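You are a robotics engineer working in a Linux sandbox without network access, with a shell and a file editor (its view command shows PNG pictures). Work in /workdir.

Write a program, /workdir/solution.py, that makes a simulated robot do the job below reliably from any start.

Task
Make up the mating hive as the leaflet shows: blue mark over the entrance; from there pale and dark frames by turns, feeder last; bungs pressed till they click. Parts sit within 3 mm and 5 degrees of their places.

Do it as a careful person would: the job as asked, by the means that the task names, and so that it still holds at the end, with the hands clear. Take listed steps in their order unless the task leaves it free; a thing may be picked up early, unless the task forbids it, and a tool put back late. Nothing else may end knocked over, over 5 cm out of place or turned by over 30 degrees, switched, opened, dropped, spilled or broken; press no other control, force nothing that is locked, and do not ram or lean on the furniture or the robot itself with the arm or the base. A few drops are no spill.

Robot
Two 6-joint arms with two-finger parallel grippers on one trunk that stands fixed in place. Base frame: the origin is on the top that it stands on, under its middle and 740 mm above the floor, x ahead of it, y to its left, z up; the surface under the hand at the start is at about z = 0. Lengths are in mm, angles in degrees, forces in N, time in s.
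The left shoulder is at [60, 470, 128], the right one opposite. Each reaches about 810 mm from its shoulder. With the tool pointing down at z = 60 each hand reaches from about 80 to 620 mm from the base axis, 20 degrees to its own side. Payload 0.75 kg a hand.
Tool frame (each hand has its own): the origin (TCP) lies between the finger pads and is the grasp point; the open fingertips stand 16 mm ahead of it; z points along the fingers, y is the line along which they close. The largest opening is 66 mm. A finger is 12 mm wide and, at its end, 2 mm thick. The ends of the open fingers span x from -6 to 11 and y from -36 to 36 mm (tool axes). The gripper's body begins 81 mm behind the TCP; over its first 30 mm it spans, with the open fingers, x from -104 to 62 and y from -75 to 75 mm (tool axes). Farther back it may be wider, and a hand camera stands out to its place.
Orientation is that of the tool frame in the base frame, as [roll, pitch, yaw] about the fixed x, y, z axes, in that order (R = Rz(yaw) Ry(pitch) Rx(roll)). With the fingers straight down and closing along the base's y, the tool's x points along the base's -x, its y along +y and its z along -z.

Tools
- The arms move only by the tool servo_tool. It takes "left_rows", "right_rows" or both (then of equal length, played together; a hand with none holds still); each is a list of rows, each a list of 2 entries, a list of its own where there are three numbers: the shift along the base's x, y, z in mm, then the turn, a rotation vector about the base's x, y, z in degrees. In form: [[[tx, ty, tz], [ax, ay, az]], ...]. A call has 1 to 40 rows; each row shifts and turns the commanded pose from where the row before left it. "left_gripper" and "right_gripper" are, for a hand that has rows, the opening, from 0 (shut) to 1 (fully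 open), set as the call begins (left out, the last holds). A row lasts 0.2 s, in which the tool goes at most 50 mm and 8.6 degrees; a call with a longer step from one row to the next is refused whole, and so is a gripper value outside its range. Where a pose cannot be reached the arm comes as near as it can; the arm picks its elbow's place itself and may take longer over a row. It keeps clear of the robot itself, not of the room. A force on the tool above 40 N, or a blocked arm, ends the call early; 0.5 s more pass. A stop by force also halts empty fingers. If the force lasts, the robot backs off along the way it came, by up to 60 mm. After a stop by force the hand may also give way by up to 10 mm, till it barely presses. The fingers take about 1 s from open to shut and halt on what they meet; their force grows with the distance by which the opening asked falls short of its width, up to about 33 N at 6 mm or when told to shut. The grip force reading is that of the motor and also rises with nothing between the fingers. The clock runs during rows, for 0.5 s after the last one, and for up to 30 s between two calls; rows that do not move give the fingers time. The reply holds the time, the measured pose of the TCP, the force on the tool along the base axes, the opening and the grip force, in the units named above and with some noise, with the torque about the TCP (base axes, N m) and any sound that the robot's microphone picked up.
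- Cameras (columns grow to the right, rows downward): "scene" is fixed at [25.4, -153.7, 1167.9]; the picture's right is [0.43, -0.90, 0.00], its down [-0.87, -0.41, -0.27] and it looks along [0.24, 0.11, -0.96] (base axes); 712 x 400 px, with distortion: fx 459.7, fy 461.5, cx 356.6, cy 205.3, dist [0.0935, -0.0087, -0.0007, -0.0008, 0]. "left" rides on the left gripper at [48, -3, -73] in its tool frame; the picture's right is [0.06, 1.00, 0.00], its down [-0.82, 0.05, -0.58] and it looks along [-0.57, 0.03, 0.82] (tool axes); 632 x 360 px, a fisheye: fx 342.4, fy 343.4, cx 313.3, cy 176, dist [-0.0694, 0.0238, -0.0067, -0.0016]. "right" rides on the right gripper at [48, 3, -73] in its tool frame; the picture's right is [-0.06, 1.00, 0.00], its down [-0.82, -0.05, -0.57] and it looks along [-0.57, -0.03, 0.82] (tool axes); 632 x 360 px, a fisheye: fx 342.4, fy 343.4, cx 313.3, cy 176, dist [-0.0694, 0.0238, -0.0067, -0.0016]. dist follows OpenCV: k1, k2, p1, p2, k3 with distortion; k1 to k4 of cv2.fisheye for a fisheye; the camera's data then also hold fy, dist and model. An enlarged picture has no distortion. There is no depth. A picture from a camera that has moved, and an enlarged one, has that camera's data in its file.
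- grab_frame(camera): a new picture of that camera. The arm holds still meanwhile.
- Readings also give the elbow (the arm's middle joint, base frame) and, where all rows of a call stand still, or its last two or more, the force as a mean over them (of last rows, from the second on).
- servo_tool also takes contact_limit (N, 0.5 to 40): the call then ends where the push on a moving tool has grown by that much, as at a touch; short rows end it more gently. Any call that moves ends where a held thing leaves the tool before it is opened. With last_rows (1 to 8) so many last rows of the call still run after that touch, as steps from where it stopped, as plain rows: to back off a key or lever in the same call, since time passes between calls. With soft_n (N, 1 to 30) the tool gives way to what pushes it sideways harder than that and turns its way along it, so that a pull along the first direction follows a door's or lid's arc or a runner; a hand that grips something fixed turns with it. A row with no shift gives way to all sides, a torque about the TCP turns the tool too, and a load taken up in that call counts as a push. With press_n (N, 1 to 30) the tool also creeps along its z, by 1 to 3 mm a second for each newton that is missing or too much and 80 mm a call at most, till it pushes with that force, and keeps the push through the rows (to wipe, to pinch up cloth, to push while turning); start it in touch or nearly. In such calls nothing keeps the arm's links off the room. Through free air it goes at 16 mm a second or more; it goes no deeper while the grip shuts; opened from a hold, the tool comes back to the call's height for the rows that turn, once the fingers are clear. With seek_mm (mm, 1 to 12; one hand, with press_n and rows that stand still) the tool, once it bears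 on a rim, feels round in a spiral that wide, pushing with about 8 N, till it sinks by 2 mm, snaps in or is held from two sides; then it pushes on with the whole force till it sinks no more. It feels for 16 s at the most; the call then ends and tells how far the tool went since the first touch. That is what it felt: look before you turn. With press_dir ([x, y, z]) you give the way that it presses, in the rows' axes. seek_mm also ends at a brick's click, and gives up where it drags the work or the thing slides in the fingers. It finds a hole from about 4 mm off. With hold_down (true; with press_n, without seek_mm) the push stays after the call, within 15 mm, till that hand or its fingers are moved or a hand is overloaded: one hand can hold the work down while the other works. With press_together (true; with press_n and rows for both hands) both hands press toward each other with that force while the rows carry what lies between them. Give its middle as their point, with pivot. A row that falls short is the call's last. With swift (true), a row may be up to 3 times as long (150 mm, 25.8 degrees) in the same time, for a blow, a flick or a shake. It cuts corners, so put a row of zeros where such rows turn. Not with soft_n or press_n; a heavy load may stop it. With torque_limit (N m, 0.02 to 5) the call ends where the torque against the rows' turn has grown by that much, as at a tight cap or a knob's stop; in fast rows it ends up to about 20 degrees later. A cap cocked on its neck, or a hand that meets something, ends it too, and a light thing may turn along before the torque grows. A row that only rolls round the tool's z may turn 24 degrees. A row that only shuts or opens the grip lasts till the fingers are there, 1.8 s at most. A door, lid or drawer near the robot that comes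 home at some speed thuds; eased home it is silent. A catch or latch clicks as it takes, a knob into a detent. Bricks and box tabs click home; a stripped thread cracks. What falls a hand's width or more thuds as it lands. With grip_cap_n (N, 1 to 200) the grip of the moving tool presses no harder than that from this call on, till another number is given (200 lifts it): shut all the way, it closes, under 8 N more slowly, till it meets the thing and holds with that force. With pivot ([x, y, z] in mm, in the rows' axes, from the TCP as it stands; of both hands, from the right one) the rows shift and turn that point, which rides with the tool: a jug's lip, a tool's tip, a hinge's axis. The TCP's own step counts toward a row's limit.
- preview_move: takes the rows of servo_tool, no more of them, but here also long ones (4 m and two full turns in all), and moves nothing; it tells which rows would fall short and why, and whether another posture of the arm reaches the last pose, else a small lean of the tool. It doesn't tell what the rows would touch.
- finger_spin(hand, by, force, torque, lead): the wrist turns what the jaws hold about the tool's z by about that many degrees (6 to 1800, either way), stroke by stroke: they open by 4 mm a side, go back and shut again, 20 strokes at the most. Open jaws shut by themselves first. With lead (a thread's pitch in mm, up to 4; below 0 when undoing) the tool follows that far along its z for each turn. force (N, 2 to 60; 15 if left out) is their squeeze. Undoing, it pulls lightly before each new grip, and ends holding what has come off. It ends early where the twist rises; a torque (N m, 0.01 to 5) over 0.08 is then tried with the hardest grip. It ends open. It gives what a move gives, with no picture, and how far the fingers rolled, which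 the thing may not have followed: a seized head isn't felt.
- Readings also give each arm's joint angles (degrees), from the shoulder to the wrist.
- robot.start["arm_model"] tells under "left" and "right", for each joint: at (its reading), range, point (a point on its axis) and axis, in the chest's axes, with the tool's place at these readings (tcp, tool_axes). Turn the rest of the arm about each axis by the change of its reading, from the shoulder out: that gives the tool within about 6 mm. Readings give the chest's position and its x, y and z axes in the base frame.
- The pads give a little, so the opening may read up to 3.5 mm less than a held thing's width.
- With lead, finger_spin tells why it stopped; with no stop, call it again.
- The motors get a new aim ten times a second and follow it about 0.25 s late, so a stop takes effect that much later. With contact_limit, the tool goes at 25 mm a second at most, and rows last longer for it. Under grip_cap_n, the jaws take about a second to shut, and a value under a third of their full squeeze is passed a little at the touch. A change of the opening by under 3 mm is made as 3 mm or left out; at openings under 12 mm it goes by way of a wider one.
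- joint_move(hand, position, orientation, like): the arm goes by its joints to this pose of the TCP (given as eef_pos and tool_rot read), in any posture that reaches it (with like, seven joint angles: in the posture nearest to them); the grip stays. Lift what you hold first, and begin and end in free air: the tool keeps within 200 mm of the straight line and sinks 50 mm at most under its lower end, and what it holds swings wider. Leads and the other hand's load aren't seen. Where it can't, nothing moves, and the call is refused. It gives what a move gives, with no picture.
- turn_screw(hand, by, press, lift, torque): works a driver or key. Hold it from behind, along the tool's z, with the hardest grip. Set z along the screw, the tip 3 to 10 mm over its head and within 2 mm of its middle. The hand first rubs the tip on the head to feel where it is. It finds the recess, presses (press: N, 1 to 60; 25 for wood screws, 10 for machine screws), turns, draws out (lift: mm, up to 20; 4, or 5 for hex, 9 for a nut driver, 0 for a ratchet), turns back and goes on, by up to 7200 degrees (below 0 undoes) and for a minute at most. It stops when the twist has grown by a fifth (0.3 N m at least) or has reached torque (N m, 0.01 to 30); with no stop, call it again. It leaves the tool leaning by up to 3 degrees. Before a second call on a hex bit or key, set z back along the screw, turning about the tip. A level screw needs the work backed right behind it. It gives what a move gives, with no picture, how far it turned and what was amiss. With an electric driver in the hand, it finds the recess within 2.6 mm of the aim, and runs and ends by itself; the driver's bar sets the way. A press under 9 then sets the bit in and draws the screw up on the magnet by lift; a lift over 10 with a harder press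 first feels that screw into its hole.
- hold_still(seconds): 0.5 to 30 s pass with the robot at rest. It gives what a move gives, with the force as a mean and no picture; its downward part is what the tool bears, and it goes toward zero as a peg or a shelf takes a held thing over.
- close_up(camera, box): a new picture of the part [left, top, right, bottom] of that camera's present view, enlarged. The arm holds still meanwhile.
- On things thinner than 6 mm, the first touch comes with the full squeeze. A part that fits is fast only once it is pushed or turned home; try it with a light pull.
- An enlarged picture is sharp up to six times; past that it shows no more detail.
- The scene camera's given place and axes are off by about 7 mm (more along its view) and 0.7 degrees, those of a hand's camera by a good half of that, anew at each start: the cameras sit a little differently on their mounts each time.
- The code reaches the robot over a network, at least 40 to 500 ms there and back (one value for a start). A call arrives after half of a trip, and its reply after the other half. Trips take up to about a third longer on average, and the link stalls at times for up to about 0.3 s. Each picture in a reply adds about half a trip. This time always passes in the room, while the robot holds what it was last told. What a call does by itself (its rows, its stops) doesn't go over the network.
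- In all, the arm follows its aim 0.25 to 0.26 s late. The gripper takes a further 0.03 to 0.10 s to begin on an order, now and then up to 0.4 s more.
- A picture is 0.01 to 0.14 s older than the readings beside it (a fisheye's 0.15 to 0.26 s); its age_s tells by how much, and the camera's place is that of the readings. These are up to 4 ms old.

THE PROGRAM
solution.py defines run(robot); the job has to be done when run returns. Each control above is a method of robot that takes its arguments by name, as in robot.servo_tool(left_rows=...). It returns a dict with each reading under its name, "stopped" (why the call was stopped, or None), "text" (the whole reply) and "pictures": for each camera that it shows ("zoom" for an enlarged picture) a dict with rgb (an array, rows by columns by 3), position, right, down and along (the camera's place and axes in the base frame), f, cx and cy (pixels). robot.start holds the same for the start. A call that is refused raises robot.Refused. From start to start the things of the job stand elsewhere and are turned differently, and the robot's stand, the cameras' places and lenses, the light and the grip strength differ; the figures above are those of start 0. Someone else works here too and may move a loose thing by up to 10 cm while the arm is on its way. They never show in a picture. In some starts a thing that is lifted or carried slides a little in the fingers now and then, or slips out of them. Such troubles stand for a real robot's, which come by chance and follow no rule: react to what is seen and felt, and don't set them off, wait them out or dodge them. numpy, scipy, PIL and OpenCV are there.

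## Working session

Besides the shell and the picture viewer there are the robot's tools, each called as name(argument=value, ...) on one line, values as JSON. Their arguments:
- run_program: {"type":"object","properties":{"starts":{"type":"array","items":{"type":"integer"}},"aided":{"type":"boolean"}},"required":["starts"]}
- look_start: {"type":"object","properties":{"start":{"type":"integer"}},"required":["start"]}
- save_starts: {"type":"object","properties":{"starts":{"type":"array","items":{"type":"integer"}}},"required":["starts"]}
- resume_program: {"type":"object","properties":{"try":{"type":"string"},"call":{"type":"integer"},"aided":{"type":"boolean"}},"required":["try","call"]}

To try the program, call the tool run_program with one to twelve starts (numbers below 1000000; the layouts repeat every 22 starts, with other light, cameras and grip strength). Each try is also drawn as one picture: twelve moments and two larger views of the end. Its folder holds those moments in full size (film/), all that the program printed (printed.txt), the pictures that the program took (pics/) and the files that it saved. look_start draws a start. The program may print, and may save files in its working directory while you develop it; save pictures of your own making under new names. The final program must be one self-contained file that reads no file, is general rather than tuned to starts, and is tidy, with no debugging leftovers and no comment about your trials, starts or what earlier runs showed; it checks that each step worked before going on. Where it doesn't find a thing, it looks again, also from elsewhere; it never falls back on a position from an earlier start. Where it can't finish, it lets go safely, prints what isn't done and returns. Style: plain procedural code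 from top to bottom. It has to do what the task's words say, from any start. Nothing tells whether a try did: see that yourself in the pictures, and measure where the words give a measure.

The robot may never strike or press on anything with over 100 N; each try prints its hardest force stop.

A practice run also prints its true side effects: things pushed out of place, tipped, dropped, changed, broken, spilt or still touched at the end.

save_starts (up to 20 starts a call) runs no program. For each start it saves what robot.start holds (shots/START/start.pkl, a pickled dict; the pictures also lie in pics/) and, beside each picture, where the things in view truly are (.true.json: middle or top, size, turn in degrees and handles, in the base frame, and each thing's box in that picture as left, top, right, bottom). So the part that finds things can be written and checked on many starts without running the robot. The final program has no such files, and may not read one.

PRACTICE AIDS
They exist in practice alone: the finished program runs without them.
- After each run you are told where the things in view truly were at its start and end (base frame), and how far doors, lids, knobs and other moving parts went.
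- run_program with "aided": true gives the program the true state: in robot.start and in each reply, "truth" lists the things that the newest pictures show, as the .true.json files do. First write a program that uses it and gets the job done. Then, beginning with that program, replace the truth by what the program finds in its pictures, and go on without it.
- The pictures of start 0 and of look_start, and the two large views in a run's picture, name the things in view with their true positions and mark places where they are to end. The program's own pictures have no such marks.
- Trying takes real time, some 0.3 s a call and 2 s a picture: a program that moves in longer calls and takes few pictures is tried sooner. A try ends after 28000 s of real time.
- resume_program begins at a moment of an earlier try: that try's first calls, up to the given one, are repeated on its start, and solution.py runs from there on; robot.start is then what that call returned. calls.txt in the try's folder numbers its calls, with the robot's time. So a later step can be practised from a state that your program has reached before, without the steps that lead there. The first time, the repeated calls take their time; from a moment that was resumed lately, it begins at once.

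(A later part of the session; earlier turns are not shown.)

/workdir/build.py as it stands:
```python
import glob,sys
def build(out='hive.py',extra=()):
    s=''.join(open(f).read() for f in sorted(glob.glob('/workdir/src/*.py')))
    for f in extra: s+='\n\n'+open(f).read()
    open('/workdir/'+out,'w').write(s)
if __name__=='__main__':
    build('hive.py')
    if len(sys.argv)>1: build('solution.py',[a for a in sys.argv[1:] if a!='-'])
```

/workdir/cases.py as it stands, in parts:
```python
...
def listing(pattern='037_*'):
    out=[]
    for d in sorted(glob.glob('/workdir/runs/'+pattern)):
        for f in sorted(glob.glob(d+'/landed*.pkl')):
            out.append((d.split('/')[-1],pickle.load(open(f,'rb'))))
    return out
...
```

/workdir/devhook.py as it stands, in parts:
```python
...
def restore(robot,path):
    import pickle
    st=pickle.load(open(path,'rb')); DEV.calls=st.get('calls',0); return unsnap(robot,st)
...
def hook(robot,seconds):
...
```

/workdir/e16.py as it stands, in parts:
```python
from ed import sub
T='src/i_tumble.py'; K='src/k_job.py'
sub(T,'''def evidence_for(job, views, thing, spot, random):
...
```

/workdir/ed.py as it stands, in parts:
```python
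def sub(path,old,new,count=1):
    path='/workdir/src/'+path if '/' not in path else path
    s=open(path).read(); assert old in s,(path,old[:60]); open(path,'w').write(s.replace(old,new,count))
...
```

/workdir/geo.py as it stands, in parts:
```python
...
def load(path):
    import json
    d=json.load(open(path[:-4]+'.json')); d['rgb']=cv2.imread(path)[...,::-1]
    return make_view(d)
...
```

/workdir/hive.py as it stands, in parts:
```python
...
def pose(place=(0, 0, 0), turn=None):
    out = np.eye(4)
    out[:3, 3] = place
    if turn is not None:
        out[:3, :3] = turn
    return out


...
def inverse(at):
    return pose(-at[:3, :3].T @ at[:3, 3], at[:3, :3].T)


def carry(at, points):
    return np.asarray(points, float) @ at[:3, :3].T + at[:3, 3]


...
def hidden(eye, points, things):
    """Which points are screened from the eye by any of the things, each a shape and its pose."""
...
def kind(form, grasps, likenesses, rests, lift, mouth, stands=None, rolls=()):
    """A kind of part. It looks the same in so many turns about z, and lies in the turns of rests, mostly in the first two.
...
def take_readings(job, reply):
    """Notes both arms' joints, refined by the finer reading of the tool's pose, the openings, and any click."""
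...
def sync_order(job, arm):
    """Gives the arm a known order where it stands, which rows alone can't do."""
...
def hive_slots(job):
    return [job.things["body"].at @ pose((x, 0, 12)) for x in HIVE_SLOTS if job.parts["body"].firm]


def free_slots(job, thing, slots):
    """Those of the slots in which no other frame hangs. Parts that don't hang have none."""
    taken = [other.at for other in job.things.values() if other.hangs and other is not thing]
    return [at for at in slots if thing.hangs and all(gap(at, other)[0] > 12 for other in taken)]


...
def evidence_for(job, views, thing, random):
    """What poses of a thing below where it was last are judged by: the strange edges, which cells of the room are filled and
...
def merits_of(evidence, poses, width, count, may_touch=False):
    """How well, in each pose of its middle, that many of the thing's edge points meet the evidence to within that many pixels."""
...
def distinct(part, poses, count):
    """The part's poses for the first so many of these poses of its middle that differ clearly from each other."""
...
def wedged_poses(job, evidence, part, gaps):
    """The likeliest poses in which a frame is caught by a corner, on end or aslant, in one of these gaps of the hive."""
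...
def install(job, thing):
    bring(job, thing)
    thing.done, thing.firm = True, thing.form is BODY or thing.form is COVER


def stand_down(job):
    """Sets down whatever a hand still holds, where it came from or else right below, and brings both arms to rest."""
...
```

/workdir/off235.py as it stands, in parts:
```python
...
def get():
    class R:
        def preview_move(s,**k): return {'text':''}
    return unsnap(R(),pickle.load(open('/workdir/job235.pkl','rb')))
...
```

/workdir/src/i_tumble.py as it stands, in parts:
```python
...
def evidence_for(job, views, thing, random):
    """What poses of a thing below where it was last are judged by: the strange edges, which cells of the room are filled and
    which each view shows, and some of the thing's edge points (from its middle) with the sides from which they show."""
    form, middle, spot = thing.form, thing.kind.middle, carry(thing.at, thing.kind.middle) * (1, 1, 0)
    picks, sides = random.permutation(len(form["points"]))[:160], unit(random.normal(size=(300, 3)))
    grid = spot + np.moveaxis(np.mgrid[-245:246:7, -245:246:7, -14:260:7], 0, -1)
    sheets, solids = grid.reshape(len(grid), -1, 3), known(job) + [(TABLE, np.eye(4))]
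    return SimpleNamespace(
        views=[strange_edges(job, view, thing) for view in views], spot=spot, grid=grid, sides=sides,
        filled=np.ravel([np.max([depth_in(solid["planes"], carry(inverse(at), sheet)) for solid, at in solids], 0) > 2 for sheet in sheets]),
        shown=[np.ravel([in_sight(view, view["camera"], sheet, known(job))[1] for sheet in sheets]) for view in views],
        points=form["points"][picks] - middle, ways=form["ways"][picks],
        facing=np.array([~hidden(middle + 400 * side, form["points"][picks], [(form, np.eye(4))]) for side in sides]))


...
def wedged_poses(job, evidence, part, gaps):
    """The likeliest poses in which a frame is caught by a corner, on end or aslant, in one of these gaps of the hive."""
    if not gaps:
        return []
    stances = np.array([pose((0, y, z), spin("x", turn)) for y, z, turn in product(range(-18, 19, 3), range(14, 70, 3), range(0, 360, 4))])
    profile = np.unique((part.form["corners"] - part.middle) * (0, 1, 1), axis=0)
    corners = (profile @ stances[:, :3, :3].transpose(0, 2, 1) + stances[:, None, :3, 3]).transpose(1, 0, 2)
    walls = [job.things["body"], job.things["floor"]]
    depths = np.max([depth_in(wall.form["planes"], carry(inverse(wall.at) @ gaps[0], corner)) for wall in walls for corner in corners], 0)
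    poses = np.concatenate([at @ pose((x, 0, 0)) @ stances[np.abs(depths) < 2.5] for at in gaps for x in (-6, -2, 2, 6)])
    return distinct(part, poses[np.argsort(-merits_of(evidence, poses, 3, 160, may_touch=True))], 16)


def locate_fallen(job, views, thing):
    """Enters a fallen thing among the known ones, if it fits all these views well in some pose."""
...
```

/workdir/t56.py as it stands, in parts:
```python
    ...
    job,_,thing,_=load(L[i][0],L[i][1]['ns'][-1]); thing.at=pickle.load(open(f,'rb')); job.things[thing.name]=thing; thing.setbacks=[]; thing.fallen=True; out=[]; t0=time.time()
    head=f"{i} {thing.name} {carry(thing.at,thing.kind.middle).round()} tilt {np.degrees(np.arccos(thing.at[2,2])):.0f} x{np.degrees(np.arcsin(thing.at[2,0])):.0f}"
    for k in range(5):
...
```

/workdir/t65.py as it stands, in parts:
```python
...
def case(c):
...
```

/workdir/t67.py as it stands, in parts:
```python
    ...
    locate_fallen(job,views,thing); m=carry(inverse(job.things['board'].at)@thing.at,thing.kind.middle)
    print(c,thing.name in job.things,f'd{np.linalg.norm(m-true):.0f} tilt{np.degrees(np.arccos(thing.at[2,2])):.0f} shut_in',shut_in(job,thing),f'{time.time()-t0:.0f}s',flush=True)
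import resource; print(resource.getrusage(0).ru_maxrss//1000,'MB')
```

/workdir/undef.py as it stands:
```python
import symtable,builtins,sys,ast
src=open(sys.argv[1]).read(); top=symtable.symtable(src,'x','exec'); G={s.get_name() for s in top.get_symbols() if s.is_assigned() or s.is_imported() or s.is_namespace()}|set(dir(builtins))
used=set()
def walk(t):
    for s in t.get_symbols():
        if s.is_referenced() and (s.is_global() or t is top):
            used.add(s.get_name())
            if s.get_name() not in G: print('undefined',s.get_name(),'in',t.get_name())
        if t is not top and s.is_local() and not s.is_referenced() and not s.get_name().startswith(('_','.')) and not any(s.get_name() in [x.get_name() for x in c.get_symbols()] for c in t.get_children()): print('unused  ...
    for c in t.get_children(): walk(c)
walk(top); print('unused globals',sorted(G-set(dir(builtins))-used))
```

View /workdir/v/a1.jpg

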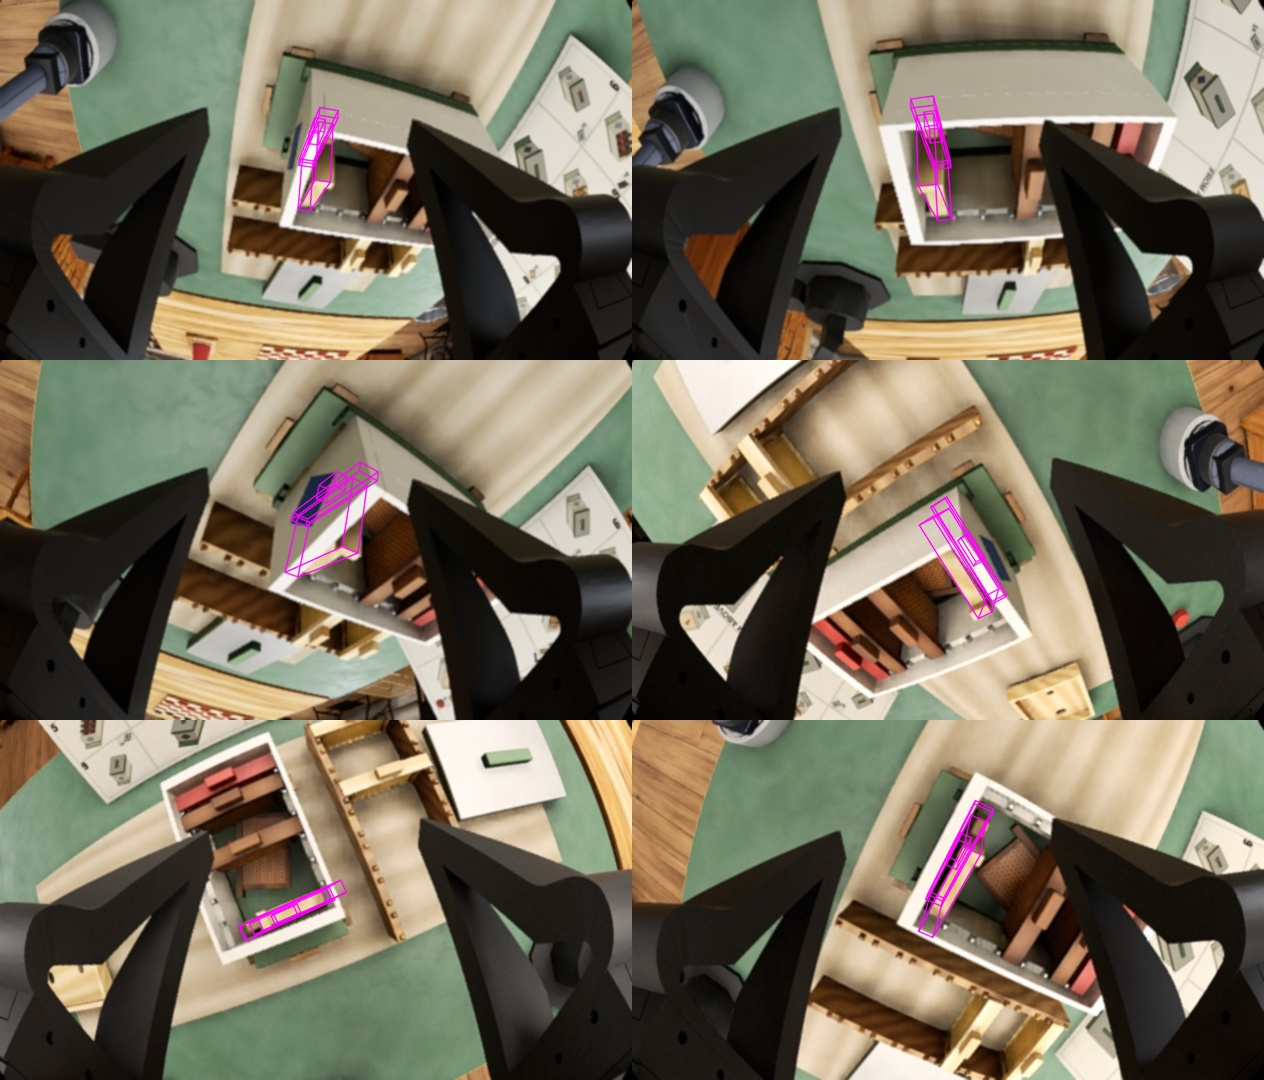

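```bash
cd /workdir && cat > t69.py <<'EOF'
from t65 import *
TILT={'235':92,'235b':92,'038_start53:201':103,'038_start53:333':103,'038_start53:219':103}
for c in sys.argv[1:]:
    job,views,thing,true=case(c); job.things.pop(thing.name,0); part=thing.kind; tilt=TILT.get(c,79); gaps=free_slots(job,thing,hive_slots(job)); B=inverse(job.things['board'].at)
    keep=[]; old=hive.merits_of; hive.merits_of=lambda e,p,*a,**k:(keep.append(p),np.zeros(len(p)))[1]
    ev=evidence_for(job,views,thing,np.random.default_rng(1)); wedged_poses(job,ev,part,gaps); hive.merits_of=old; P=keep[0]
    good=lambda Q:(np.linalg.norm((B@Q)[:,:3,3]-true,axis=1)<7)&(np.abs(np.degrees(np.arccos(Q[:,2,2]))-tilt)<6)
    out=f'{c} n{len(P)} good{good(P).sum()} |'
    form=thing.form; allp=SimpleNamespace(**dict(vars(ev),points=form['points']-part.middle,ways=form['ways'],facing=np.array([~hidden(part.middle+400*s,form['points'],[(form,np.eye(4))]) for s in ev.sides])))
    def rank(Q,m):
        D=np.array(distinct(part,Q[np.argsort(-m)],40))@pose(part.middle); return np.flatnonzero(good(D))[:3]
    m=merits_of(ev,P,3,160,True); out+=f' 160/3 {rank(P,m)}'; Q=P[np.argsort(-m)[:20000]]
    for w in (2,3,5): out+=f' all/{w} {rank(Q,merits_of(allp,Q,w,999,True))}'
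    print(out,len(form['points']),flush=True)
EOF
export OMP_NUM_THREADS=1 OPENBLAS_NUM_THREADS=1; timeout 500 python3 t69.py 235 038_start53:201 038_start78:323 038_start46:141 > o1.txt 2>&1 & timeout 500 python3 t69.py 235b 038_start78:236 038_start53:333 038_start78:360 > o2.txt 2>&1; wait; cat o1.txt o2.txt; grep -n "def rewards" -A14 hive.py; grep -n "def nearness" -A10 hive.py
```

```text
235 n94932 good73 | 160/3 [ 6 12] all/2 [0 8] all/3 [ 0 12] all/5 [ 4 18] 372
038_start53:201 n126768 good110 | 160/3 [1] all/2 [0] all/3 [0] all/5 [0] 372
038_start78:323 n126256 good117 | 160/3 [0] all/2 [0] all/3 [0] all/5 [0] 372
038_start46:141 n188856 good76 | 160/3 [9] all/2 [4] all/3 [8] all/5 [26] 372
235b n94932 good73 | 160/3 [7 9] all/2 [0 8] all/3 [ 0 11] all/5 [ 4 22] 372
038_start78:236 n126256 good131 | 160/3 [39] all/2 [1] all/3 [2] all/5 [13] 372
038_start53:333 n126768 good121 | 160/3 [] all/2 [18] all/3 [35] all/5 [20 33] 372
038_start78:360 n126256 good117 | 160/3 [ 0 11] all/2 [ 0 17] all/3 [0 1] all/5 [0] 372
510:def rewards(view, seen_from, points, ways, layers):
511-    """The reward of each edge point for each of many poses in the camera's axes."""
512-    turns = seen_from[:, :3, :3].transpose(0, 2, 1).astype(np.float32)
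513-    local = points.astype(np.float32) @ turns + seen_from[:, None, :3, 3].astype(np.float32)
514-    pixels = to_pixels(view, local)
515-    tangents = to_pixels(view, local + ways.astype(np.float32) @ turns) - pixels
516-    layer = np.rint(np.arctan2(tangents[..., 1], tangents[..., 0]) / np.pi * 8 + 4).astype(int) % 8
517-    column, row = np.clip(np.rint(pixels), 0, view["size"] - 1).astype(int).transpose(2, 0, 1)
518-    return np.float32(layers[layer, row, column]) * (in_frame(view, pixels) & (local[..., 2] > 20))
519-
520-
521-def search(shots, items, name, tries=2500, keep=4):
522-    """The likeliest poses of one item (a camera or a thing) within its doubt, by a coarse match of edges."""
523-    random = np.random.default_rng(0)
524-    mover = items[name]
498:def nearness(view, width):
499-    """For each layer, a reward for being within about that many pixels of an edge; the smaller, the more edges there are all around."""
500-    if "distances" not in view:
501-        view["distances"], view["nearness"] = edge_distances(edge_layers(view)), {}
502-    if width not in view["nearness"]:
503-        bell = np.exp(-0.5 * (np.arange(256, dtype=np.float32) / 8 / width) ** 2)
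504-        view["nearness"][width] = layers = np.empty((8, *view["distances"][0].shape), np.float16)
505-        for layer, distance in zip(layers, view["distances"]):
506-            layer[:] = bell[distance] - 0.7 * cv2.blur(bell[distance], (12 * width + 9,) * 2)
507-    return view["nearness"][width]
508-
```

```bash
cd /workdir && cat > e18.py <<'EOF'
from ed import sub
T='src/i_tumble.py'
sub(T,'random.permutation(len(form["points"]))[:160]','random.permutation(len(form["points"]))[:400]')
sub(T,'''    return distinct(part, poses[np.argsort(-merits_of(evidence, poses, 3, 160, may_touch=True))], 16)
''','''    for width, count in ((3, 160), (2, 400)):
        poses = poses[np.argsort(-merits_of(evidence, poses, width, count, may_touch=True))[:15000]]
    return distinct(part, poses, 20)
''')
EOF
PYTHONPATH=/workdir python3 e18.py && python3 build.py && cat > t70.py <<'EOF'
# regression of locate_fallen on the landed parts
from cases import *
import sys,time
L=listing('037_*')+listing('038_*'); seen={}; todo=[]
for run,c in L:
    k=(run,c['name']); seen[k]=seen.get(k,0)+1
    if seen[k]==1: todo.append((run,c))
print(len(todo),flush=True)
for run,c in todo[int(sys.argv[1])::int(sys.argv[2])]:
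    try:
        job,views,thing,T=case(run,c); t0=time.time(); job.things.pop(thing.name,0); thing.searches=1
        locate_fallen(job,views,thing); m=carry(thing.at,thing.kind.middle)
        print(run,c['ns'][0],thing.name,thing.name in job.things,f"tilt {np.degrees(np.arccos(thing.at[2,2])):.0f}",[(round(float(np.linalg.norm(m-x['m']))),x['tilt']) for x in T],f'{time.time()-t0:.0f}s',flush=True)
    except Exception as e: print(run,c['ns'][0],'ERR',repr(e),flush=True)
EOF
cat > x12.py <<'EOF'
# practice only: goes on from the slip in 046_start235
def run(robot):
    import time
    S=hook(robot,1500); job=restore(robot,'/workdir/job235.pkl'); S.calls=318
    take_readings(job,robot.start)
    for arm in job.arms.values(): sync_order(job,arm)
    try: install(job,job.parts['pale frame 1'])
    except (Stuck,Mishap) as e: print('Not done',e)
    stand_down(job); print('; '.join(S.notes)[:600],round(time.time()-S.t0))
EOF
python3 build.py devhook.py x12.py; python3 -c "
import pickle; d=pickle.load(open('job235.pkl','rb')); print(d['known'], d['things']['pale frame 1']['home'] is not None)"
export OMP_NUM_THREADS=1 OPENBLAS_NUM_THREADS=1; nohup timeout 1800 python3 t70.py 0 1 > o70.txt 2>&1 &
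```

```text
['board', 'floor', 'feeder', 'dark frame 1', 'dark frame 2', 'dark frame 3', 'pale frame 2', 'pale frame 3', 'roof', 'body', 'inner cover', 'entrance block', 'yellow bung', 'red bung'] True
```

resume_program(try="046_start235", call=318)

```text
start 235: the program ran to its end; ended at 986 s after 152 calls; force stops 0; side effects: none; picture: runs/048_start235/film.png
truly, at the start (base frame, mm): entrance block middle [213.0, 116.0, 15.0], turned 14.0 degrees; hive body middle [405.0, 125.0, 59.0], turned -90.0 degrees; pale wax frame middle [417.0, -225.0, 56.0], turned -90.0 degrees; dark comb frame middle [249.0, -225.0, 56.0], turned -90.0 degrees; pale wax frame middle [291.0, -225.0, 56.0], turned -90.0 degrees; dark comb frame middle [333.0, -225.0, 56.0], turned -90.0 degrees; pale wax frame middle [501.0, -225.0, 56.0], turned -90.0 degrees; dark comb frame middle [459.0, -225.0, 56.0], turned -90.0 degrees; frame feeder middle [375.0, -225.0, 56.0], turned -90.0 degrees; hive inner cover middle [459.0, 327.0, 23.0], turned 144.0 degrees; hive roof middle [433.0, -382.0, 32.0], turned 96.0 degrees; feed bung middle [267.0, 402.0, 12.0], turned 10.0 degrees; queen cell bung middle [202.0, 337.0, 11.0], turned -15.0 degrees; hive floor middle [374.0, -50.0, 28.0], turned -90.0 degrees; hive work board middle [375.0, -50.0, 40.0], turned -90.0 degrees; hive leaflet middle [671.0, -90.0, 133.0], turned -90.0 degrees
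truly, at the end (base frame, mm): entrance block middle [294.0, -50.0, 28.0], turned 90.0 degrees; hive body middle [391.0, -51.0, 86.0], turned -90.0 degrees; pale wax frame middle [417.0, -225.0, 56.0], turned -90.0 degrees; dark comb frame middle [339.0, -51.0, 91.0], turned 90.0 degrees; pale wax frame middle [312.0, -52.0, 91.0], turned 90.0 degrees; dark comb frame middle [391.0, -52.0, 91.0], turned 90.0 degrees; pale wax frame middle [501.0, -225.0, 56.0], turned -90.0 degrees; dark comb frame middle [442.0, -52.0, 91.0], turned -90.0 degrees; frame feeder middle [468.0, -51.0, 91.0], turned -90.0 degrees; hive inner cover middle [459.0, 327.0, 23.0], turned 144.0 degrees; hive roof middle [433.0, -382.0, 32.0], turned 96.0 degrees; feed bung middle [267.0, 402.0, 12.0], turned 10.0 degrees; queen cell bung middle [202.0, 337.0, 11.0], turned -15.0 degrees
pale frame 1 x4 385
```

```bash
cd /workdir && cp solution_clean_044.py solution.py; cut -c1-200 runs/048_start235/log.txt | grep -v "look[0-9]* [lrs]:[0-9/.]* d[0-9./]*$" | head -60; cat o70.txt
```

```text
[   1 c320] CHECKPOINT pale frame 1 call 320
[  44 c346]   look7 s:1418/0.69
[  93 c346] FALLEN pale frame 1 [8, 9, 10, 11, 12, 13, 14] ([324.0, -60.0, 81.0], 'tilt', 92)
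[  94 c346] PLAN15 pale frame 1 none
[  94 c346] PLAN16 pale frame 1 none
[  95 c346] PLAN17 pale frame 1 none
[  96 c346] PLAN18 pale frame 1 none
[ 116 c348]    tight
[ 116 c348] PLAN19 pale frame 1 right  w 13.8 tip [  0. -38.   8.] roll 1 lean 3>16@-120 camtop REST [ 122.3 -176.7   46.7]
[ 120 c350]   look20 r:490/0.53 d1.0/0.3 | pale frame 1 23/0.71 at[ 326.1 -103.8   83.4] d[-0.2 -0.3  1.4][-0.1 -0.2  0. ]
[ 124 c354]    width 13.3 of 13.8
[ 142 c359]   look21 r:233/0.69 d0.6/0.2 l:0/0.00 d0.0/0.0 | pale frame 1 19/0.83 at[ 124.2 -176.6  145.6] d[-0.5 -1.4  0. ][ 0.2  0.2 -0.1]
[ 142 c359]   look22 r:233/0.69 d0.0/0.0 l:0/0.00 d0.0/0.0 | pale frame 1 19/0.83 at[ 124.5 -176.7  145.7] d[-0.1 -1.   0.1][ 0.3 -0.   0.1]
[ 148 c363]   look23 r:153/0.72 d0.5/0.1 l:0/0.00 d0.0/0.0 | pale frame 1 19/0.84 at[ 120.8 -177.6   82.8] d[-0.9 -1.5  0.9][-0.4  0.3  0.3]
[ 148 c363]   look24 r:168/0.73 d0.1/0.0 l:0/0.00 d0.0/0.0 | pale frame 1 34/0.83 at[ 116.5 -175.2   84. ] d[-4.8  1.1  1.9][ 2.8  5.2 -0.8]
[ 159 c371]    lower -0.2,-0.5,31.8 -0.3,0.3,26.4 0.3,-0.2,21.9 0.5,0.8,16.8 -1.4,-0.1,11.6 -0.4,0.1,6.7 0.6,1,2.7 0.7,1,2.7 [ 0.  -0.1 -0.1] F [-0.1, 0.8, 10.1] w 13.3
[ 165 c376]   look25 r:255/0.64 d0.2/0.0 l:0/0.00 d0.0/0.0 | pale frame 1 29/0.59 at[ 129.  -178.8   51.2] d[ 5.9 -3.1  1.7][1.8 3.2 1.4]
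[ 169 c378] PLAN26 pale frame 1 right  w 13.8 tip [ 0. 39. 29.] roll 4 lean 29>50@-0 camtop REST [ 109.  -216.5   -2. ]
[ 181 c382]   locate28 r pale frame 1 130 False plain 0.04 145/0.20 mid[ 136.1 -174.3   45.5] up[-0.1   0.1   0.99] yaw155 d[ 27.2  42.2 -13.9] 
[ 219 c403]   look33 s:1418/0.67
[ 254 c403] FALLEN pale frame 1 [34, 35, 36, 37, 38] ([112.0, -219.0, 55.0], 'tilt', 79)
[ 270 c406] PLAN39 pale frame 1 right  w 13.8 tip [-0. 39. 29.] roll -0 lean 29>50@-0 camtop REST [ 111.8 -218.7   -2. ]
[ 279 c409]   look40 r:688/0.60 d0.7/0.2 | pale frame 1 47/0.69 at[ 131.4 -181.7   47.1] d[-0.3 -0.7  0.9][-0.2  0.7  0. ]
[ 283 c413]    width 12.9 of 13.8
[ 299 c418]   look41 r:253/0.72 d0.8/0.2 l:251/0.69 d0.7/0.1 | pale frame 1 231/0.68 at[ 110.6 -217.8   95.3] d[ 0.2 -0.1  0.2][-0.7  0.3 -0.5]
[ 306 c422]   look42 r:84/0.74 d0.5/0.1 l:251/0.71 d0.2/0.0 | pale frame 1 232/0.70 at[ 111.9 -218.7   31. ] d[ 0.1 -0.3  0.3][-0.2  0.1 -0.3]
[ 315 c429]    lower 0.2,0.3,33 -0.2,0.5,26.8 0.1,0.1,21.6 -0.4,0.1,15.8 -0.3,0.4,11.2 -0.5,0.1,5.1 0.2,0.8,3.6 0.3,1,3.7 [-0.  -0.2  0.5] F [1.5, -3.2, 8.6] w 12.9
[ 321 c434]   look43 r:84/0.75 d0.1/0.1 l:258/0.67 d0.1/0.0 | pale frame 1 261/0.66 at[ 113.2 -215.3    1.4] d[ 0.9  2.4 -0.3][ 0.6 -0.1  0.5]
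[ 321 c435] PLAN44 pale frame 1 right  w 31.6 tip [ 0.  0. 74.] roll -0 lean 1>0@-29 camunder goal [316.7 -51.4  48. ]
[ 330 c439]   locate46 r pale frame 1 130 True plain 0.51 162/0.68 mid[ 112.1 -217.7   43.8] up[ 0. -0.  1.] yaw91 d[-0.8 -2.  -1.1] 
[ 334 c443]    width 30.9 of 31.6
[ 348 c448]   look47 r:442/0.60 d0.5/0.1 l:736/0.64 d1.5/0.1 | pale frame 1 340/0.58 at[316.2 -49.6 142.7] d[0.1 0.5 0.2][-0.2  0.3  0.2]
[ 359 c453]   look48 r:369/0.56 d0.4/0.1 l:667/0.62 d0.2/0.0 | pale frame 1 244/0.51 at[317.6 -52.2  80.8] d[ 0.6  0.2 -0.5][ 0.  -0.2 -0.3]
[ 371 c463]    lower 0.2,-0.3,30.6 -0.1,0.9,27.8 -0.2,1,20.9 0.8,-0.3,16.8 0,-0,10.4 -0.1,0.5,5.1 -0.5,0.3,1.7 -0.9,-0.5,0.2 [ 0.4  0.1 -0. ] F [1.1, 1.7, 6.6] w 30.9
[ 378 c468]   look49 r:495/0.56 d0.1/0.0 l:707/0.64 d0.2/0.0 | pale frame 1 186/0.60 at[316.  -52.2  47.7] d[ 0.3 -0.5 -0.5][-0.3 -0.1  0.2]
[ 379 c468]   look50 r:495/0.56 d0.0/0.0 l:709/0.64 d0.0/0.0 | pale frame 1 188/0.60 at[316.1 -52.1  47.8] d[-0.6 -0.7 -0.2][ 0.  -0.   0.1]
[ 379 c468] DONE pale frame 1 4 [-0.6 -0.7 -0.2] [ 0.  -0.   0.1]
73
037_start47 23 entrance block True tilt 179 [(1, 180)] 20s
037_start47 49 body True tilt 0 [(1, 0)] 22s
037_start47 70 feeder True tilt 79 [(2, 79)] 42s
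037_start47 145 dark frame 1 True tilt 79 [(406, 0)] 43s
037_start47 167 dark frame 2 True tilt 24 [(2, 24)] 26s
037_start47 264 dark frame 3 True tilt 80 [(2, 79)] 32s
037_start47 314 pale frame 1 True tilt 71 [(201, 4), (1, 71)] 30s
037_start47 376 pale frame 2 True tilt 79 [(0, 79), (201, 71)] 24s
037_start47 454 pale frame 3 True tilt 13 [(185, 79), (302, 71), (3, 14)] 37s
037_start47 538 inner cover True tilt 42 [(3, 42)] 20s
037_start47 590 roof True tilt 29 [(2, 30)] 13s
037_start54 23 entrance block True tilt 176 [(1, 180)] 19s
037_start54 72 body True tilt 0 [(1, 0)] 21s
037_start54 93 feeder True tilt 78 [(1, 79)] 42s
037_start54 164 dark frame 1 True tilt 87 [(1, 88)] 44s
037_start54 232 dark frame 2 True tilt 75 [(64, 88), (1, 75)] 46s
037_start54 358 dark frame 3 True tilt 79 [(183, 88), (172, 75), (1, 79)] 29s
037_start54 433 pale frame 1 True tilt 79 [(1, 79)] 45s
037_start54 530 pale frame 2 True tilt 75 [(159, 180), (88, 79), (206, 32)] 46s
037_start54 631 pale frame 3 True tilt 92 [(156, 180), (201, 79), (1, 91)] 29s
037_start54 672 inner cover True tilt 10 [(2, 9)] 22s
037_start54 709 yellow bung True tilt 174 [(2, 180)] 21s
037_start54 748 red bung True tilt 1 [(3, 0)] 21s
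037_start54 768 roof True tilt 140 [(20, 149)] 23s
037_start63 23 entrance block True tilt 79 [(1, 77)] 21s
037_start63 74 body True tilt 13 [(1, 13)] 24s
037_start63 95 feeder True tilt 10 [(1, 11)] 46s
037_start63 140 dark frame 1 True tilt 79 [(1, 79)] 49s
037_start63 210 dark frame 2 True tilt 79 [(137, 79), (1, 79)] 49s
```

```bash
cd /workdir && cat > x13.py <<'EOF'
# practice only: goes on from the slip in 046_start235 as if the frame had been sought in vain
def run(robot):
    import time
    S=hook(robot,1700); job=restore(robot,'/workdir/job235.pkl'); S.calls=318
    take_readings(job,robot.start); job.parts['pale frame 1'].searches=3
    for arm in job.arms.values(): sync_order(job,arm)
    try: install(job,job.parts['pale frame 1'])
    except (Stuck,Mishap) as e: print('Not done',e)
    stand_down(job); print('; '.join(S.notes)[:600],round(time.time()-S.t0))
EOF
python3 build.py devhook.py x13.py
```

```text
(no output)
```

resume_program(try="046_start235", call=318)

```text
start 235: the program ran to its end; ended at 1524 s after 483 calls; force stops 0; side effects: none; picture: runs/049_start235/film.png
truly, at the start (base frame, mm): entrance block middle [213.0, 116.0, 15.0], turned 14.0 degrees; hive body middle [405.0, 125.0, 59.0], turned -90.0 degrees; pale wax frame middle [417.0, -225.0, 56.0], turned -90.0 degrees; dark comb frame middle [249.0, -225.0, 56.0], turned -90.0 degrees; pale wax frame middle [291.0, -225.0, 56.0], turned -90.0 degrees; dark comb frame middle [333.0, -225.0, 56.0], turned -90.0 degrees; pale wax frame middle [501.0, -225.0, 56.0], turned -90.0 degrees; dark comb frame middle [459.0, -225.0, 56.0], turned -90.0 degrees; frame feeder middle [375.0, -225.0, 56.0], turned -90.0 degrees; hive inner cover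 middle [459.0, 327.0, 23.0], turned 144.0 degrees; hive roof middle [433.0, -382.0, 32.0], turned 96.0 degrees; feed bung middle [267.0, 402.0, 12.0], turned 10.0 degrees; queen cell bung middle [202.0, 337.0, 11.0], turned -15.0 degrees; hive floor middle [374.0, -50.0, 28.0], turned -90.0 degrees; hive work board middle [375.0, -50.0, 40.0], turned -90.0 degrees; hive leaflet middle [671.0, -90.0, 133.0], turned -90.0 degrees
truly, at the end (base frame, mm): entrance block middle [294.0, -50.0, 28.0], turned 90.0 degrees; hive body middle [391.0, -50.0, 86.0], turned -90.0 degrees; pale wax frame middle [417.0, -225.0, 56.0], turned -90.0 degrees; dark comb frame middle [339.0, -50.0, 91.0], turned 90.0 degrees; pale wax frame middle [313.0, -50.0, 91.0], turned 90.0 degrees; dark comb frame middle [391.0, -49.0, 91.0], turned 89.0 degrees; pale wax frame middle [501.0, -225.0, 56.0], turned -90.0 degrees; dark comb frame middle [442.0, -51.0, 91.0], turned -90.0 degrees; frame feeder middle [468.0, -50.0, 91.0], turned -90.0 degrees; hive inner cover middle [459.0, 327.0, 23.0], turned 144.0 degrees; hive roof middle [433.0, -382.0, 32.0], turned 96.0 degrees; feed bung middle [267.0, 403.0, 12.0], turned 10.0 degrees; queen cell bung middle [202.0, 337.0, 11.0], turned -15.0 degrees
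 900
```

```bash
cd /workdir && cp solution_clean_044.py solution.py; grep -E "PLAN|FALLEN|MISHAP|DONE|tight|SOUND" runs/049_start235/log.txt | cut -c1-150; tail -n +31 o70.txt
```

```text
[   1 c320] PLAN1 dark frame 3 right  w 31.6 tip [ 2. -0. 75.] roll 0 lean 30>30@0 camtop goal [ 255.1 -227.5   12.5]
[  58 c352] PLAN7 dark frame 2 right  w 31.6 tip [ 2.  0. 74.] roll 0 lean 20>20@-180 camtop goal [ 297.1 -227.1   12.5]
[ 115 c380] PLAN13 dark frame 1 right  w 31.6 tip [ 1. -0. 74.] roll 0 lean 10>10@-180 camtop goal [ 339.1 -226.8   12.5]
[ 178 c415] PLAN19 feeder right  w 31.6 tip [ 3. -0. 75.] roll 0 lean 35>35@0 camtop goal [ 381.1 -226.5   12.5]
[ 233 c446] PLAN25 body right  w 5 tip [  2. -62.  81.] roll 0 lean 10>10@-90 camtop goal [ 101.  -213.7    0. ]
[ 359 c498] FALLEN pale frame 1 [37, 38, 39, 40, 41, 42, 43] ([327.0, -61.0, 80.0], 'tilt', 88)
[ 361 c498] PLAN44 pale frame 1 left  w 17.7 tip [  0. -50.  62.] roll 0 lean 38>50@-0 camtop REST [318.1 148.1   7. ]
[ 428 c528] PLAN49 pale frame 1 right  w 31.6 tip [ 3. -0. 75.] roll 1 lean 35>35@0 camtop goal [ 465.1 -225.8   12.5]
[ 499 c566] PLAN55 entrance block right  w 12 tip [ 0. -0.  3.] roll -0 lean 0>0@-29 camtop goal [298.3 -51.6  21.5]
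[ 538 c591] DONE entrance block 1 [-0.4 -0.4 -0. ] [ 0. -0. -0.]
[ 539 c592] PLAN61 body right  w 5 tip [  2. -62.  81.] roll -0 lean 10>10@-0 camtop goal [394.7 -51.   36.2]
[ 600 c626] DONE body 1 [ 0.3 -0.1 -0.4] [-0.1  0.  -0.1]
[ 600 c626] PLAN67 feeder right  w 31.6 tip [-3. -0. 75.] roll 0 lean 30>30@0 camtop goal [473.  -50.6  47.9]
[ 652 c661] DONE feeder 1 [-0.2  0.5 -0.1] [ 0.  -0.1 -0. ]
[ 652 c661] PLAN74 dark frame 1 right  w 31.6 tip [-1.  0. 74.] roll -0 lean 10>10@-0 camtop goal [343.  -51.2  47.7]
[ 719 c694] DONE dark frame 1 1 [-0.  -0.4 -0.1] [ 0.   0.2 -0.1]
[ 719 c694] PLAN81 dark frame 2 right  w 31.6 tip [-2. -0. 74.] roll 0 lean 19>20@-0 camtop goal [395.  -51.   47.8]
[ 782 c726] DONE dark frame 2 1 [-0.3 -0.1 -0. ] [ 0.   0.2 -0.5]
[ 782 c726] PLAN88 dark frame 3 right  w 31.6 tip [-3.  0. 75.] roll 0 lean 30>30@0 camtop goal [447.  -50.8  47.9]
[ 840 c765] DONE dark frame 3 1 [-0.3 -0.4  0.1] [ 0.  -0.1 -0.1]
[ 840 c765] PLAN95 pale frame 1 right  w 31.6 tip [-0. -0. 74.] roll 0 lean 1>0@-47 camunder goal [317.  -51.3  47.6]
[ 894 c799] DONE pale frame 1 1 [ 0.3 -0.6 -0.1] [ 0.   0.  -0.1]
037_start63 339 dark frame 3 True tilt 79 [(137, 79), (1, 79), (70, 81)] 48s
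037_start63 451 pale frame 1 True tilt 50 [(1, 50)] 48s
037_start63 523 pale frame 2 True tilt 76 [(37, 78), (195, 79)] 47s
037_start63 604 pale frame 3 True tilt 1 [(112, 78), (236, 79), (1, 0)] 29s
037_start63 625 inner cover True tilt 0 [(1, 0)] 14s
037_start63 648 yellow bung True tilt 2 [(1, 0)] 22s
037_start63 671 red bung True tilt 2 [(2, 1)] 21s
037_start63 697 roof True tilt 7 [(1, 8)] 14s
037_start79 23 entrance block True tilt 7 [(1, 8)] 21s
037_start79 55 body True tilt 0 [(2, 0)] 23s
037_start79 76 feeder True tilt 79 [(1, 79)] 29s
037_start79 122 dark frame 1 False tilt 1 [(364, 0)] 47s
037_start79 144 dark frame 2 True tilt 79 [(115, 79)] 45s
037_start79 198 dark frame 3 True tilt 79 [(87, 79), (1, 79)] 28s
037_start79 292 pale frame 1 True tilt 78 [(1, 80)] 43s
037_start79 348 pale frame 2 True tilt 119 [(1, 122), (77, 109), (111, 4)] 27s
037_start79 420 pale frame 3 True tilt 112 [(70, 120), (144, 113), (1, 115)] 35s
037_start79 550 inner cover True tilt 0 [(2, 0)] 13s
037_start79 567 yellow bung False tilt 2 [(265, 180)] 20s
037_start79 595 red bung True tilt 93 [(1, 93)] 20s
037_start79 630 roof True tilt 34 [(1, 35)] 13s
038_start46 39 entrance block True tilt 1 [(1, 0)] 25s
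038_start46 64 feeder True tilt 1 [(2, 0)] 35s
038_start46 84 dark frame 1 True tilt 79 [(2, 79)] 59s
038_start46 240 pale frame 1 True tilt 15 [(1, 15)] 49s
038_start46 269 pale frame 2 True tilt 3 [(1, 3)] 46s
038_start46 318 roof True tilt 47 [(2, 47)] 17s
038_start53 36 entrance block True tilt 2 [(1, 0)] 26s
```

```bash
cd /workdir && pkill -f t70.py; python3 build.py - && cp solution.py solution_clean_050.py && python3 undef.py solution.py | grep -v "unused local"; diff solution_clean_044.py solution.py; grep -nE "open\(|pickle|imwrite|truth|print\(" solution.py
```

```text
unused globals ['bung_grasps', 'frame_grasps', 'run']
705a706,709
> class Stuck(Exception):
>     """A step has failed so often that the job is given up."""
> 
> 
1471c1475
<                            aside=False, false_places=[], setbacks=[], tries=0)
---
>                            aside=False, false_places=[], setbacks=[], tries=0, searches=0)
1535,1536c1539,1540
< def evidence_for(job, views, thing, spot, random):
<     """What poses of a thing about a spot are judged by: the strange edges, which cells of the room are filled and
---
> def evidence_for(job, views, thing, random):
>     """What poses of a thing below where it was last are judged by: the strange edges, which cells of the room are filled and
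1538,1539c1542,1543
<     form, middle = thing.form, thing.kind.middle
<     picks, sides = random.permutation(len(form["points"]))[:160], unit(random.normal(size=(300, 3)))
---
>     form, middle, spot = thing.form, thing.kind.middle, carry(thing.at, thing.kind.middle) * (1, 1, 0)
>     picks, sides = random.permutation(len(form["points"]))[:400], unit(random.normal(size=(300, 3)))
1550c1554
< def merits_of(evidence, poses, width, count):
---
> def merits_of(evidence, poses, width, count, may_touch=False):
1557c1561
<         filled = evidence.filled[cells]
---
>         filled = evidence.filled[cells] & (not may_touch)
1567,1568c1571,1581
< def fallen_poses(job, views, thing):
<     """The likeliest poses of a thing below where it was last. Of many random ones the best are kept, and are
---
> def distinct(part, poses, count):
>     """The part's poses for the first so many of these poses of its middle that differ clearly from each other."""
>     chosen = []
>     for at in poses:
>         if len(chosen) < count and all(sum(gap(at, turned_like(part, other, at))) > 15 for other in chosen):
>             chosen.append(at)
>     return [at @ pose(-part.middle) for at in chosen]
> 
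> 
> def fallen_poses(evidence, part, random):
>     """The likeliest poses of a part. Of many random ones the best are kept, and are
1570,1571c1583
<     random, spot = np.random.default_rng(len(thing.false_places) + len(views)), carry(thing.at, thing.kind.middle) * (1, 1, 0)
<     evidence, count = evidence_for(job, views, thing, spot, random), 60000
---
>     spot, count = evidence.spot, 60000
1584,1588c1596,1611
<     chosen = []
<     for at in poses[np.argsort(-merits)]:
<         if len(chosen) < 20 and all(sum(gap(at, turned_like(thing.kind, other, at))) > 15 for other in chosen):
<             chosen.append(at)
<     return [at @ pose(-thing.kind.middle) for at in chosen]
---
>     return distinct(part, poses[np.argsort(-merits)], 20)
> 
> 
> def wedged_poses(job, evidence, part, gaps):
>     """The likeliest poses in which a frame is caught by a corner, on end or aslant, in one of these gaps of the hive."""
>     if not gaps:
>         return []
>     stances = np.array([pose((0, y, z), spin("x", turn)) for y, z, turn in product(range(-18, 19, 3), range(14, 70, 3), range(0, 360, 4))])
>     profile = np.unique((part.form["corners"] - part.middle) * (0, 1, 1), axis=0)
>     corners = (profile @ stances[:, :3, :3].transpose(0, 2, 1) + stances[:, None, :3, 3]).transpose(1, 0, 2)
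>     walls = [job.things["body"], job.things["floor"]]
>     depths = np.max([depth_in(wall.form["planes"], carry(inverse(wall.at) @ gaps[0], corner)) for wall in walls for corner in corners], 0)
>     poses = np.concatenate([at @ pose((x, 0, 0)) @ stances[np.abs(depths) < 2.5] for at in gaps for x in (-6, -2, 2, 6)])
>     for width, count in ((3, 160), (2, 400)):
>         poses = poses[np.argsort(-merits_of(evidence, poses, width, count, may_touch=True))[:15000]]
>     return distinct(part, poses, 20)
1605c1628,1630
<     guesses = fallen_poses(job, views, thing) + free_slots(job, thing, rack_slots(job) + hive_slots(job))
---
>     random = np.random.default_rng(thing.searches)
>     evidence, gaps = evidence_for(job, views, thing, random), free_slots(job, thing, hive_slots(job))
>     guesses = fallen_poses(evidence, part, random) + wedged_poses(job, evidence, part, gaps) + gaps + free_slots(job, thing, rack_slots(job))
1644a1670
>     thing.searches += 1
1746c1772,1773
<     arm.held, arm.held_width, thing.home, thing.fallen = thing, arm.width, thing.at, False
---
>     arm.held, arm.held_width = thing, arm.width
>     thing.home, thing.fallen, thing.searches = thing.at, False, 0
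1938c1965,1971
<     return thing.hangs and thing.fallen and body.done and (np.abs(middle) < BODY["high"]).all()
---
>     hanging = middle[2] > 50 and thing.at[2, 2] > 0.95
>     return thing.hangs and thing.fallen and body.done and not hanging and (np.abs(middle) < BODY["high"]).all()
> 
> 
> def vanished(job, thing):
>     """Whether a frame that left the fingers has been looked for in vain so often that the body must be hiding it."""
>     return thing.hangs and thing.home is not None and thing.searches > 2 and thing.name not in job.things and job.parts["body"].done
1942c1975,1979
<     """Takes the hive apart down to its floor, hangs the frame that lay in it back in the rack, and builds the hive up again."""
---
>     """Takes the hive apart down to its floor, hangs the frame that lay in it back in the rack, and builds the hive up again.
> 
>     A frame that can't be seen is given as much room as if it hung in its place."""
>     if frame.name not in job.things:
>         enter(job, [], frame, place_of(job, frame))
1955a1993,1994
>     if vanished(job, thing):
>         dig_out(job, thing)
1958c1997
<     if not move and shut_in(job, thing):
---
>     if shut_in(job, thing) and (not move or len(thing.setbacks) > 2):
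2013c2052
<                 raise
---
>                 raise Stuck(mishap) from mishap
2016c2055
<     raise Mishap(f"the {thing.name} doesn't come to sit in its place")
---
>     raise Stuck(f"the {thing.name} doesn't come to sit in its place")
2042c2081
<     job, steps = begin(robot), list(STEPS)
---
>     job = begin(robot)
2046,2050c2085,2088
<         while steps:
<             install(job, job.parts[steps[0]])
<             steps.pop(0)
<     except (Mishap, robot.Refused) as mishap:
<         print(f"Not done: {', '.join(steps)} ({mishap}).")
---
>         for thing in job.parts.values():
>             install(job, thing)
>     except (Stuck, Mishap, robot.Refused) as trouble:
>         print(f"Not done: {', '.join(name for name, thing in job.parts.items() if not thing.done)} ({trouble}).")
2088:        print(f"Not done: {', '.join(name for name, thing in job.parts.items() if not thing.done)} ({trouble}).")
```

run_program(starts=[330,333,339,342])

```text
start 330: the program ran to its end; ended at 1135 s after 596 calls; force stops 0; side effects: none; picture: runs/050_start330/film.png
truly, at the start (base frame, mm): entrance block middle [211.0, 174.0, 15.0], turned -18.0 degrees; hive body middle [405.0, 125.0, 59.0], turned -90.0 degrees; pale wax frame middle [417.0, -225.0, 56.0], turned -90.0 degrees; dark comb frame middle [249.0, -225.0, 56.0], turned -90.0 degrees; pale wax frame middle [291.0, -225.0, 56.0], turned -90.0 degrees; dark comb frame middle [333.0, -225.0, 56.0], turned -90.0 degrees; pale wax frame middle [501.0, -225.0, 56.0], turned -90.0 degrees; dark comb frame middle [459.0, -225.0, 56.0], turned -90.0 degrees; frame feeder middle [375.0, -225.0, 56.0], turned -90.0 degrees; hive inner cover middle [408.0, 344.0, 27.0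], turned -111.0 degrees; hive roof middle [398.0, -426.0, 32.0], turned 111.0 degrees; feed bung middle [131.0, 269.0, 11.0], turned 16.0 degrees; queen cell bung middle [142.0, 369.0, 11.0], turned 163.0 degrees; hive floor middle [374.0, -50.0, 28.0], turned -90.0 degrees; hive work board middle [375.0, -50.0, 40.0], turned -90.0 degrees; hive leaflet middle [671.0, 31.0, 133.0], turned -92.0 degrees
truly, at the end (base frame, mm): entrance block middle [295.0, -49.0, 28.0], turned 90.0 degrees; hive body middle [391.0, -50.0, 86.0], turned -91.0 degrees; hive inner cover middle [391.0, -49.0, 147.0], turned -91.0 degrees; hive roof middle [392.0, -50.0, 167.0], turned -91.0 degrees; feed bung middle [453.0, -50.0, 148.0], turned -62.0 degrees

start 333: the program ran to its end; ended at 1427 s after 620 calls; force stops 0; side effects: none; picture: runs/050_start333/film.png
truly, at the start (base frame, mm): entrance block middle [272.0, 176.0, 16.0], turned -130.0 degrees; hive body middle [440.0, 123.0, 59.0], turned 98.0 degrees; pale wax frame middle [417.0, -225.0, 56.0], turned -90.0 degrees; dark comb frame middle [249.0, -225.0, 56.0], turned -90.0 degrees; pale wax frame middle [291.0, -225.0, 56.0], turned -90.0 degrees; dark comb frame middle [333.0, -225.0, 56.0], turned -90.0 degrees; pale wax frame middle [501.0, -225.0, 56.0], turned -90.0 degrees; dark comb frame middle [459.0, -225.0, 56.0], turned -90.0 degrees; frame feeder middle [375.0, -225.0, 56.0], turned -90.0 degrees; hive inner cover middle [436.0, 362.0, 26.0], turned -142.0 degrees; hive roof middle [446.0, -441.0, 32.0], turned 5.0 degrees; feed bung middle [77.0, 241.0, 11.0], turned 159.0 degrees; queen cell bung middle [139.0, 320.0, 11.0], turned -128.0 degrees; hive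 floor middle [374.0, -50.0, 28.0], turned -90.0 degrees; hive work board middle [375.0, -50.0, 40.0], turned -90.0 degrees; hive leaflet middle [673.0, -58.0, 133.0], turned -89.0 degrees
truly, at the end (base frame, mm): entrance block middle [294.0, -49.0, 28.0], turned -90.0 degrees; hive body middle [391.0, -49.0, 86.0], turned -90.0 degrees; hive inner cover middle [390.0, -49.0, 147.0], turned -90.0 degrees; hive roof middle [391.0, -50.0, 167.0], turned -90.0 degrees; feed bung middle [452.0, -49.0, 148.0], turned -19.0 degrees; queen cell bung middle [350.0, -49.0, 148.0], turned 94.0 degrees

start 339: the program ran to its end; ended at 2683 s after 1164 calls; force stops 2, the hardest at 51 N; side effects: none; picture: runs/050_start339/film.png
truly, at the start (base frame, mm): entrance block middle [283.0, 126.0, 16.0], turned -91.0 degrees; hive body middle [405.0, 125.0, 59.0], turned -90.0 degrees; pale wax frame middle [417.0, -225.0, 56.0], turned -90.0 degrees; dark comb frame middle [249.0, -225.0, 56.0], turned -90.0 degrees; pale wax frame middle [291.0, -225.0, 56.0], turned -90.0 degrees; dark comb frame middle [333.0, -225.0, 56.0], turned -90.0 degrees; pale wax frame middle [501.0, -225.0, 56.0], turned -90.0 degrees; dark comb frame middle [459.0, -225.0, 56.0], turned -90.0 degrees; frame feeder middle [375.0, -225.0, 56.0], turned -90.0 degrees; hive inner cover middle [471.0, 361.0, 23.0], turned 121.0 degrees; hive roof middle [477.0, -390.0, 32.0], turned 85.0 degrees; feed bung middle [265.0, 283.0, 20.0], turned 74.0 degrees; queen cell bung middle [201.0, 409.0, 11.0], turned 118.0 degrees; hive floor middle [374.0, -50.0, 28.0], turned -90.0 degrees; hive work board middle [375.0, -50.0, 40.0], turned -90.0 degrees; hive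 leaflet middle [668.0, -72.0, 133.0], turned -91.0 degrees
truly, at the end (base frame, mm): hive body middle [432.0, 97.0, 74.0], turned -33.0 degrees; pale wax frame middle [407.0, 107.0, 72.0], turned -90.0 degrees; dark comb frame middle [382.0, 106.0, 72.0], turned 91.0 degrees; pale wax frame middle [355.0, 106.0, 72.0], turned -88.0 degrees; dark comb frame middle [434.0, 108.0, 72.0], turned 96.0 degrees; pale wax frame middle [459.0, 109.0, 72.0], turned -89.0 degrees; dark comb frame middle [484.0, 105.0, 72.0], turned -90.0 degrees; frame feeder middle [511.0, 109.0, 72.0], turned -90.0 degrees; hive inner cover middle [391.0, 162.0, 74.0], turned -77.0 degrees; hive roof middle [395.0, -53.0, 59.0], turned 93.0 degrees
Not done: roof (no hand can bring the roof to its place).

start 342: the program ran to its end; ended at 1261 s after 640 calls; force stops 0; side effects: none; picture: runs/050_start342/film.png
truly, at the start (base frame, mm): entrance block middle [194.0, 153.0, 6.0], turned -87.0 degrees; hive body middle [405.0, 125.0, 59.0], turned -90.0 degrees; pale wax frame middle [417.0, -225.0, 56.0], turned -90.0 degrees; dark comb frame middle [249.0, -225.0, 56.0], turned -90.0 degrees; pale wax frame middle [291.0, -225.0, 56.0], turned -90.0 degrees; dark comb frame middle [333.0, -225.0, 56.0], turned -90.0 degrees; pale wax frame middle [501.0, -225.0, 56.0], turned -90.0 degrees; dark comb frame middle [459.0, -225.0, 56.0], turned -90.0 degrees; frame feeder middle [375.0, -225.0, 56.0], turned -90.0 degrees; hive inner cover middle [357.0, 356.0, 22.0], turned -5.0 degrees; hive roof middle [396.0, -432.0, 32.0], turned -7.0 degrees; feed bung middle [75.0, 311.0, 11.0], turned -32.0 degrees; queen cell bung middle [116.0, 260.0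, 11.0], turned 95.0 degrees; hive floor middle [374.0, -50.0, 28.0], turned -90.0 degrees; hive work board middle [375.0, -50.0, 40.0], turned -90.0 degrees; hive leaflet middle [682.0, -44.0, 133.0], turned -90.0 degrees
truly, at the end (base frame, mm): entrance block middle [294.0, -51.0, 28.0], turned -90.0 degrees; hive body middle [391.0, -51.0, 86.0], turned -90.0 degrees; hive inner cover middle [391.0, -50.0, 147.0], turned -90.0 degrees; hive roof middle [391.0, -51.0, 167.0], turned 90.0 degrees; feed bung middle [453.0, -51.0, 148.0], turned -136.0 degrees
```

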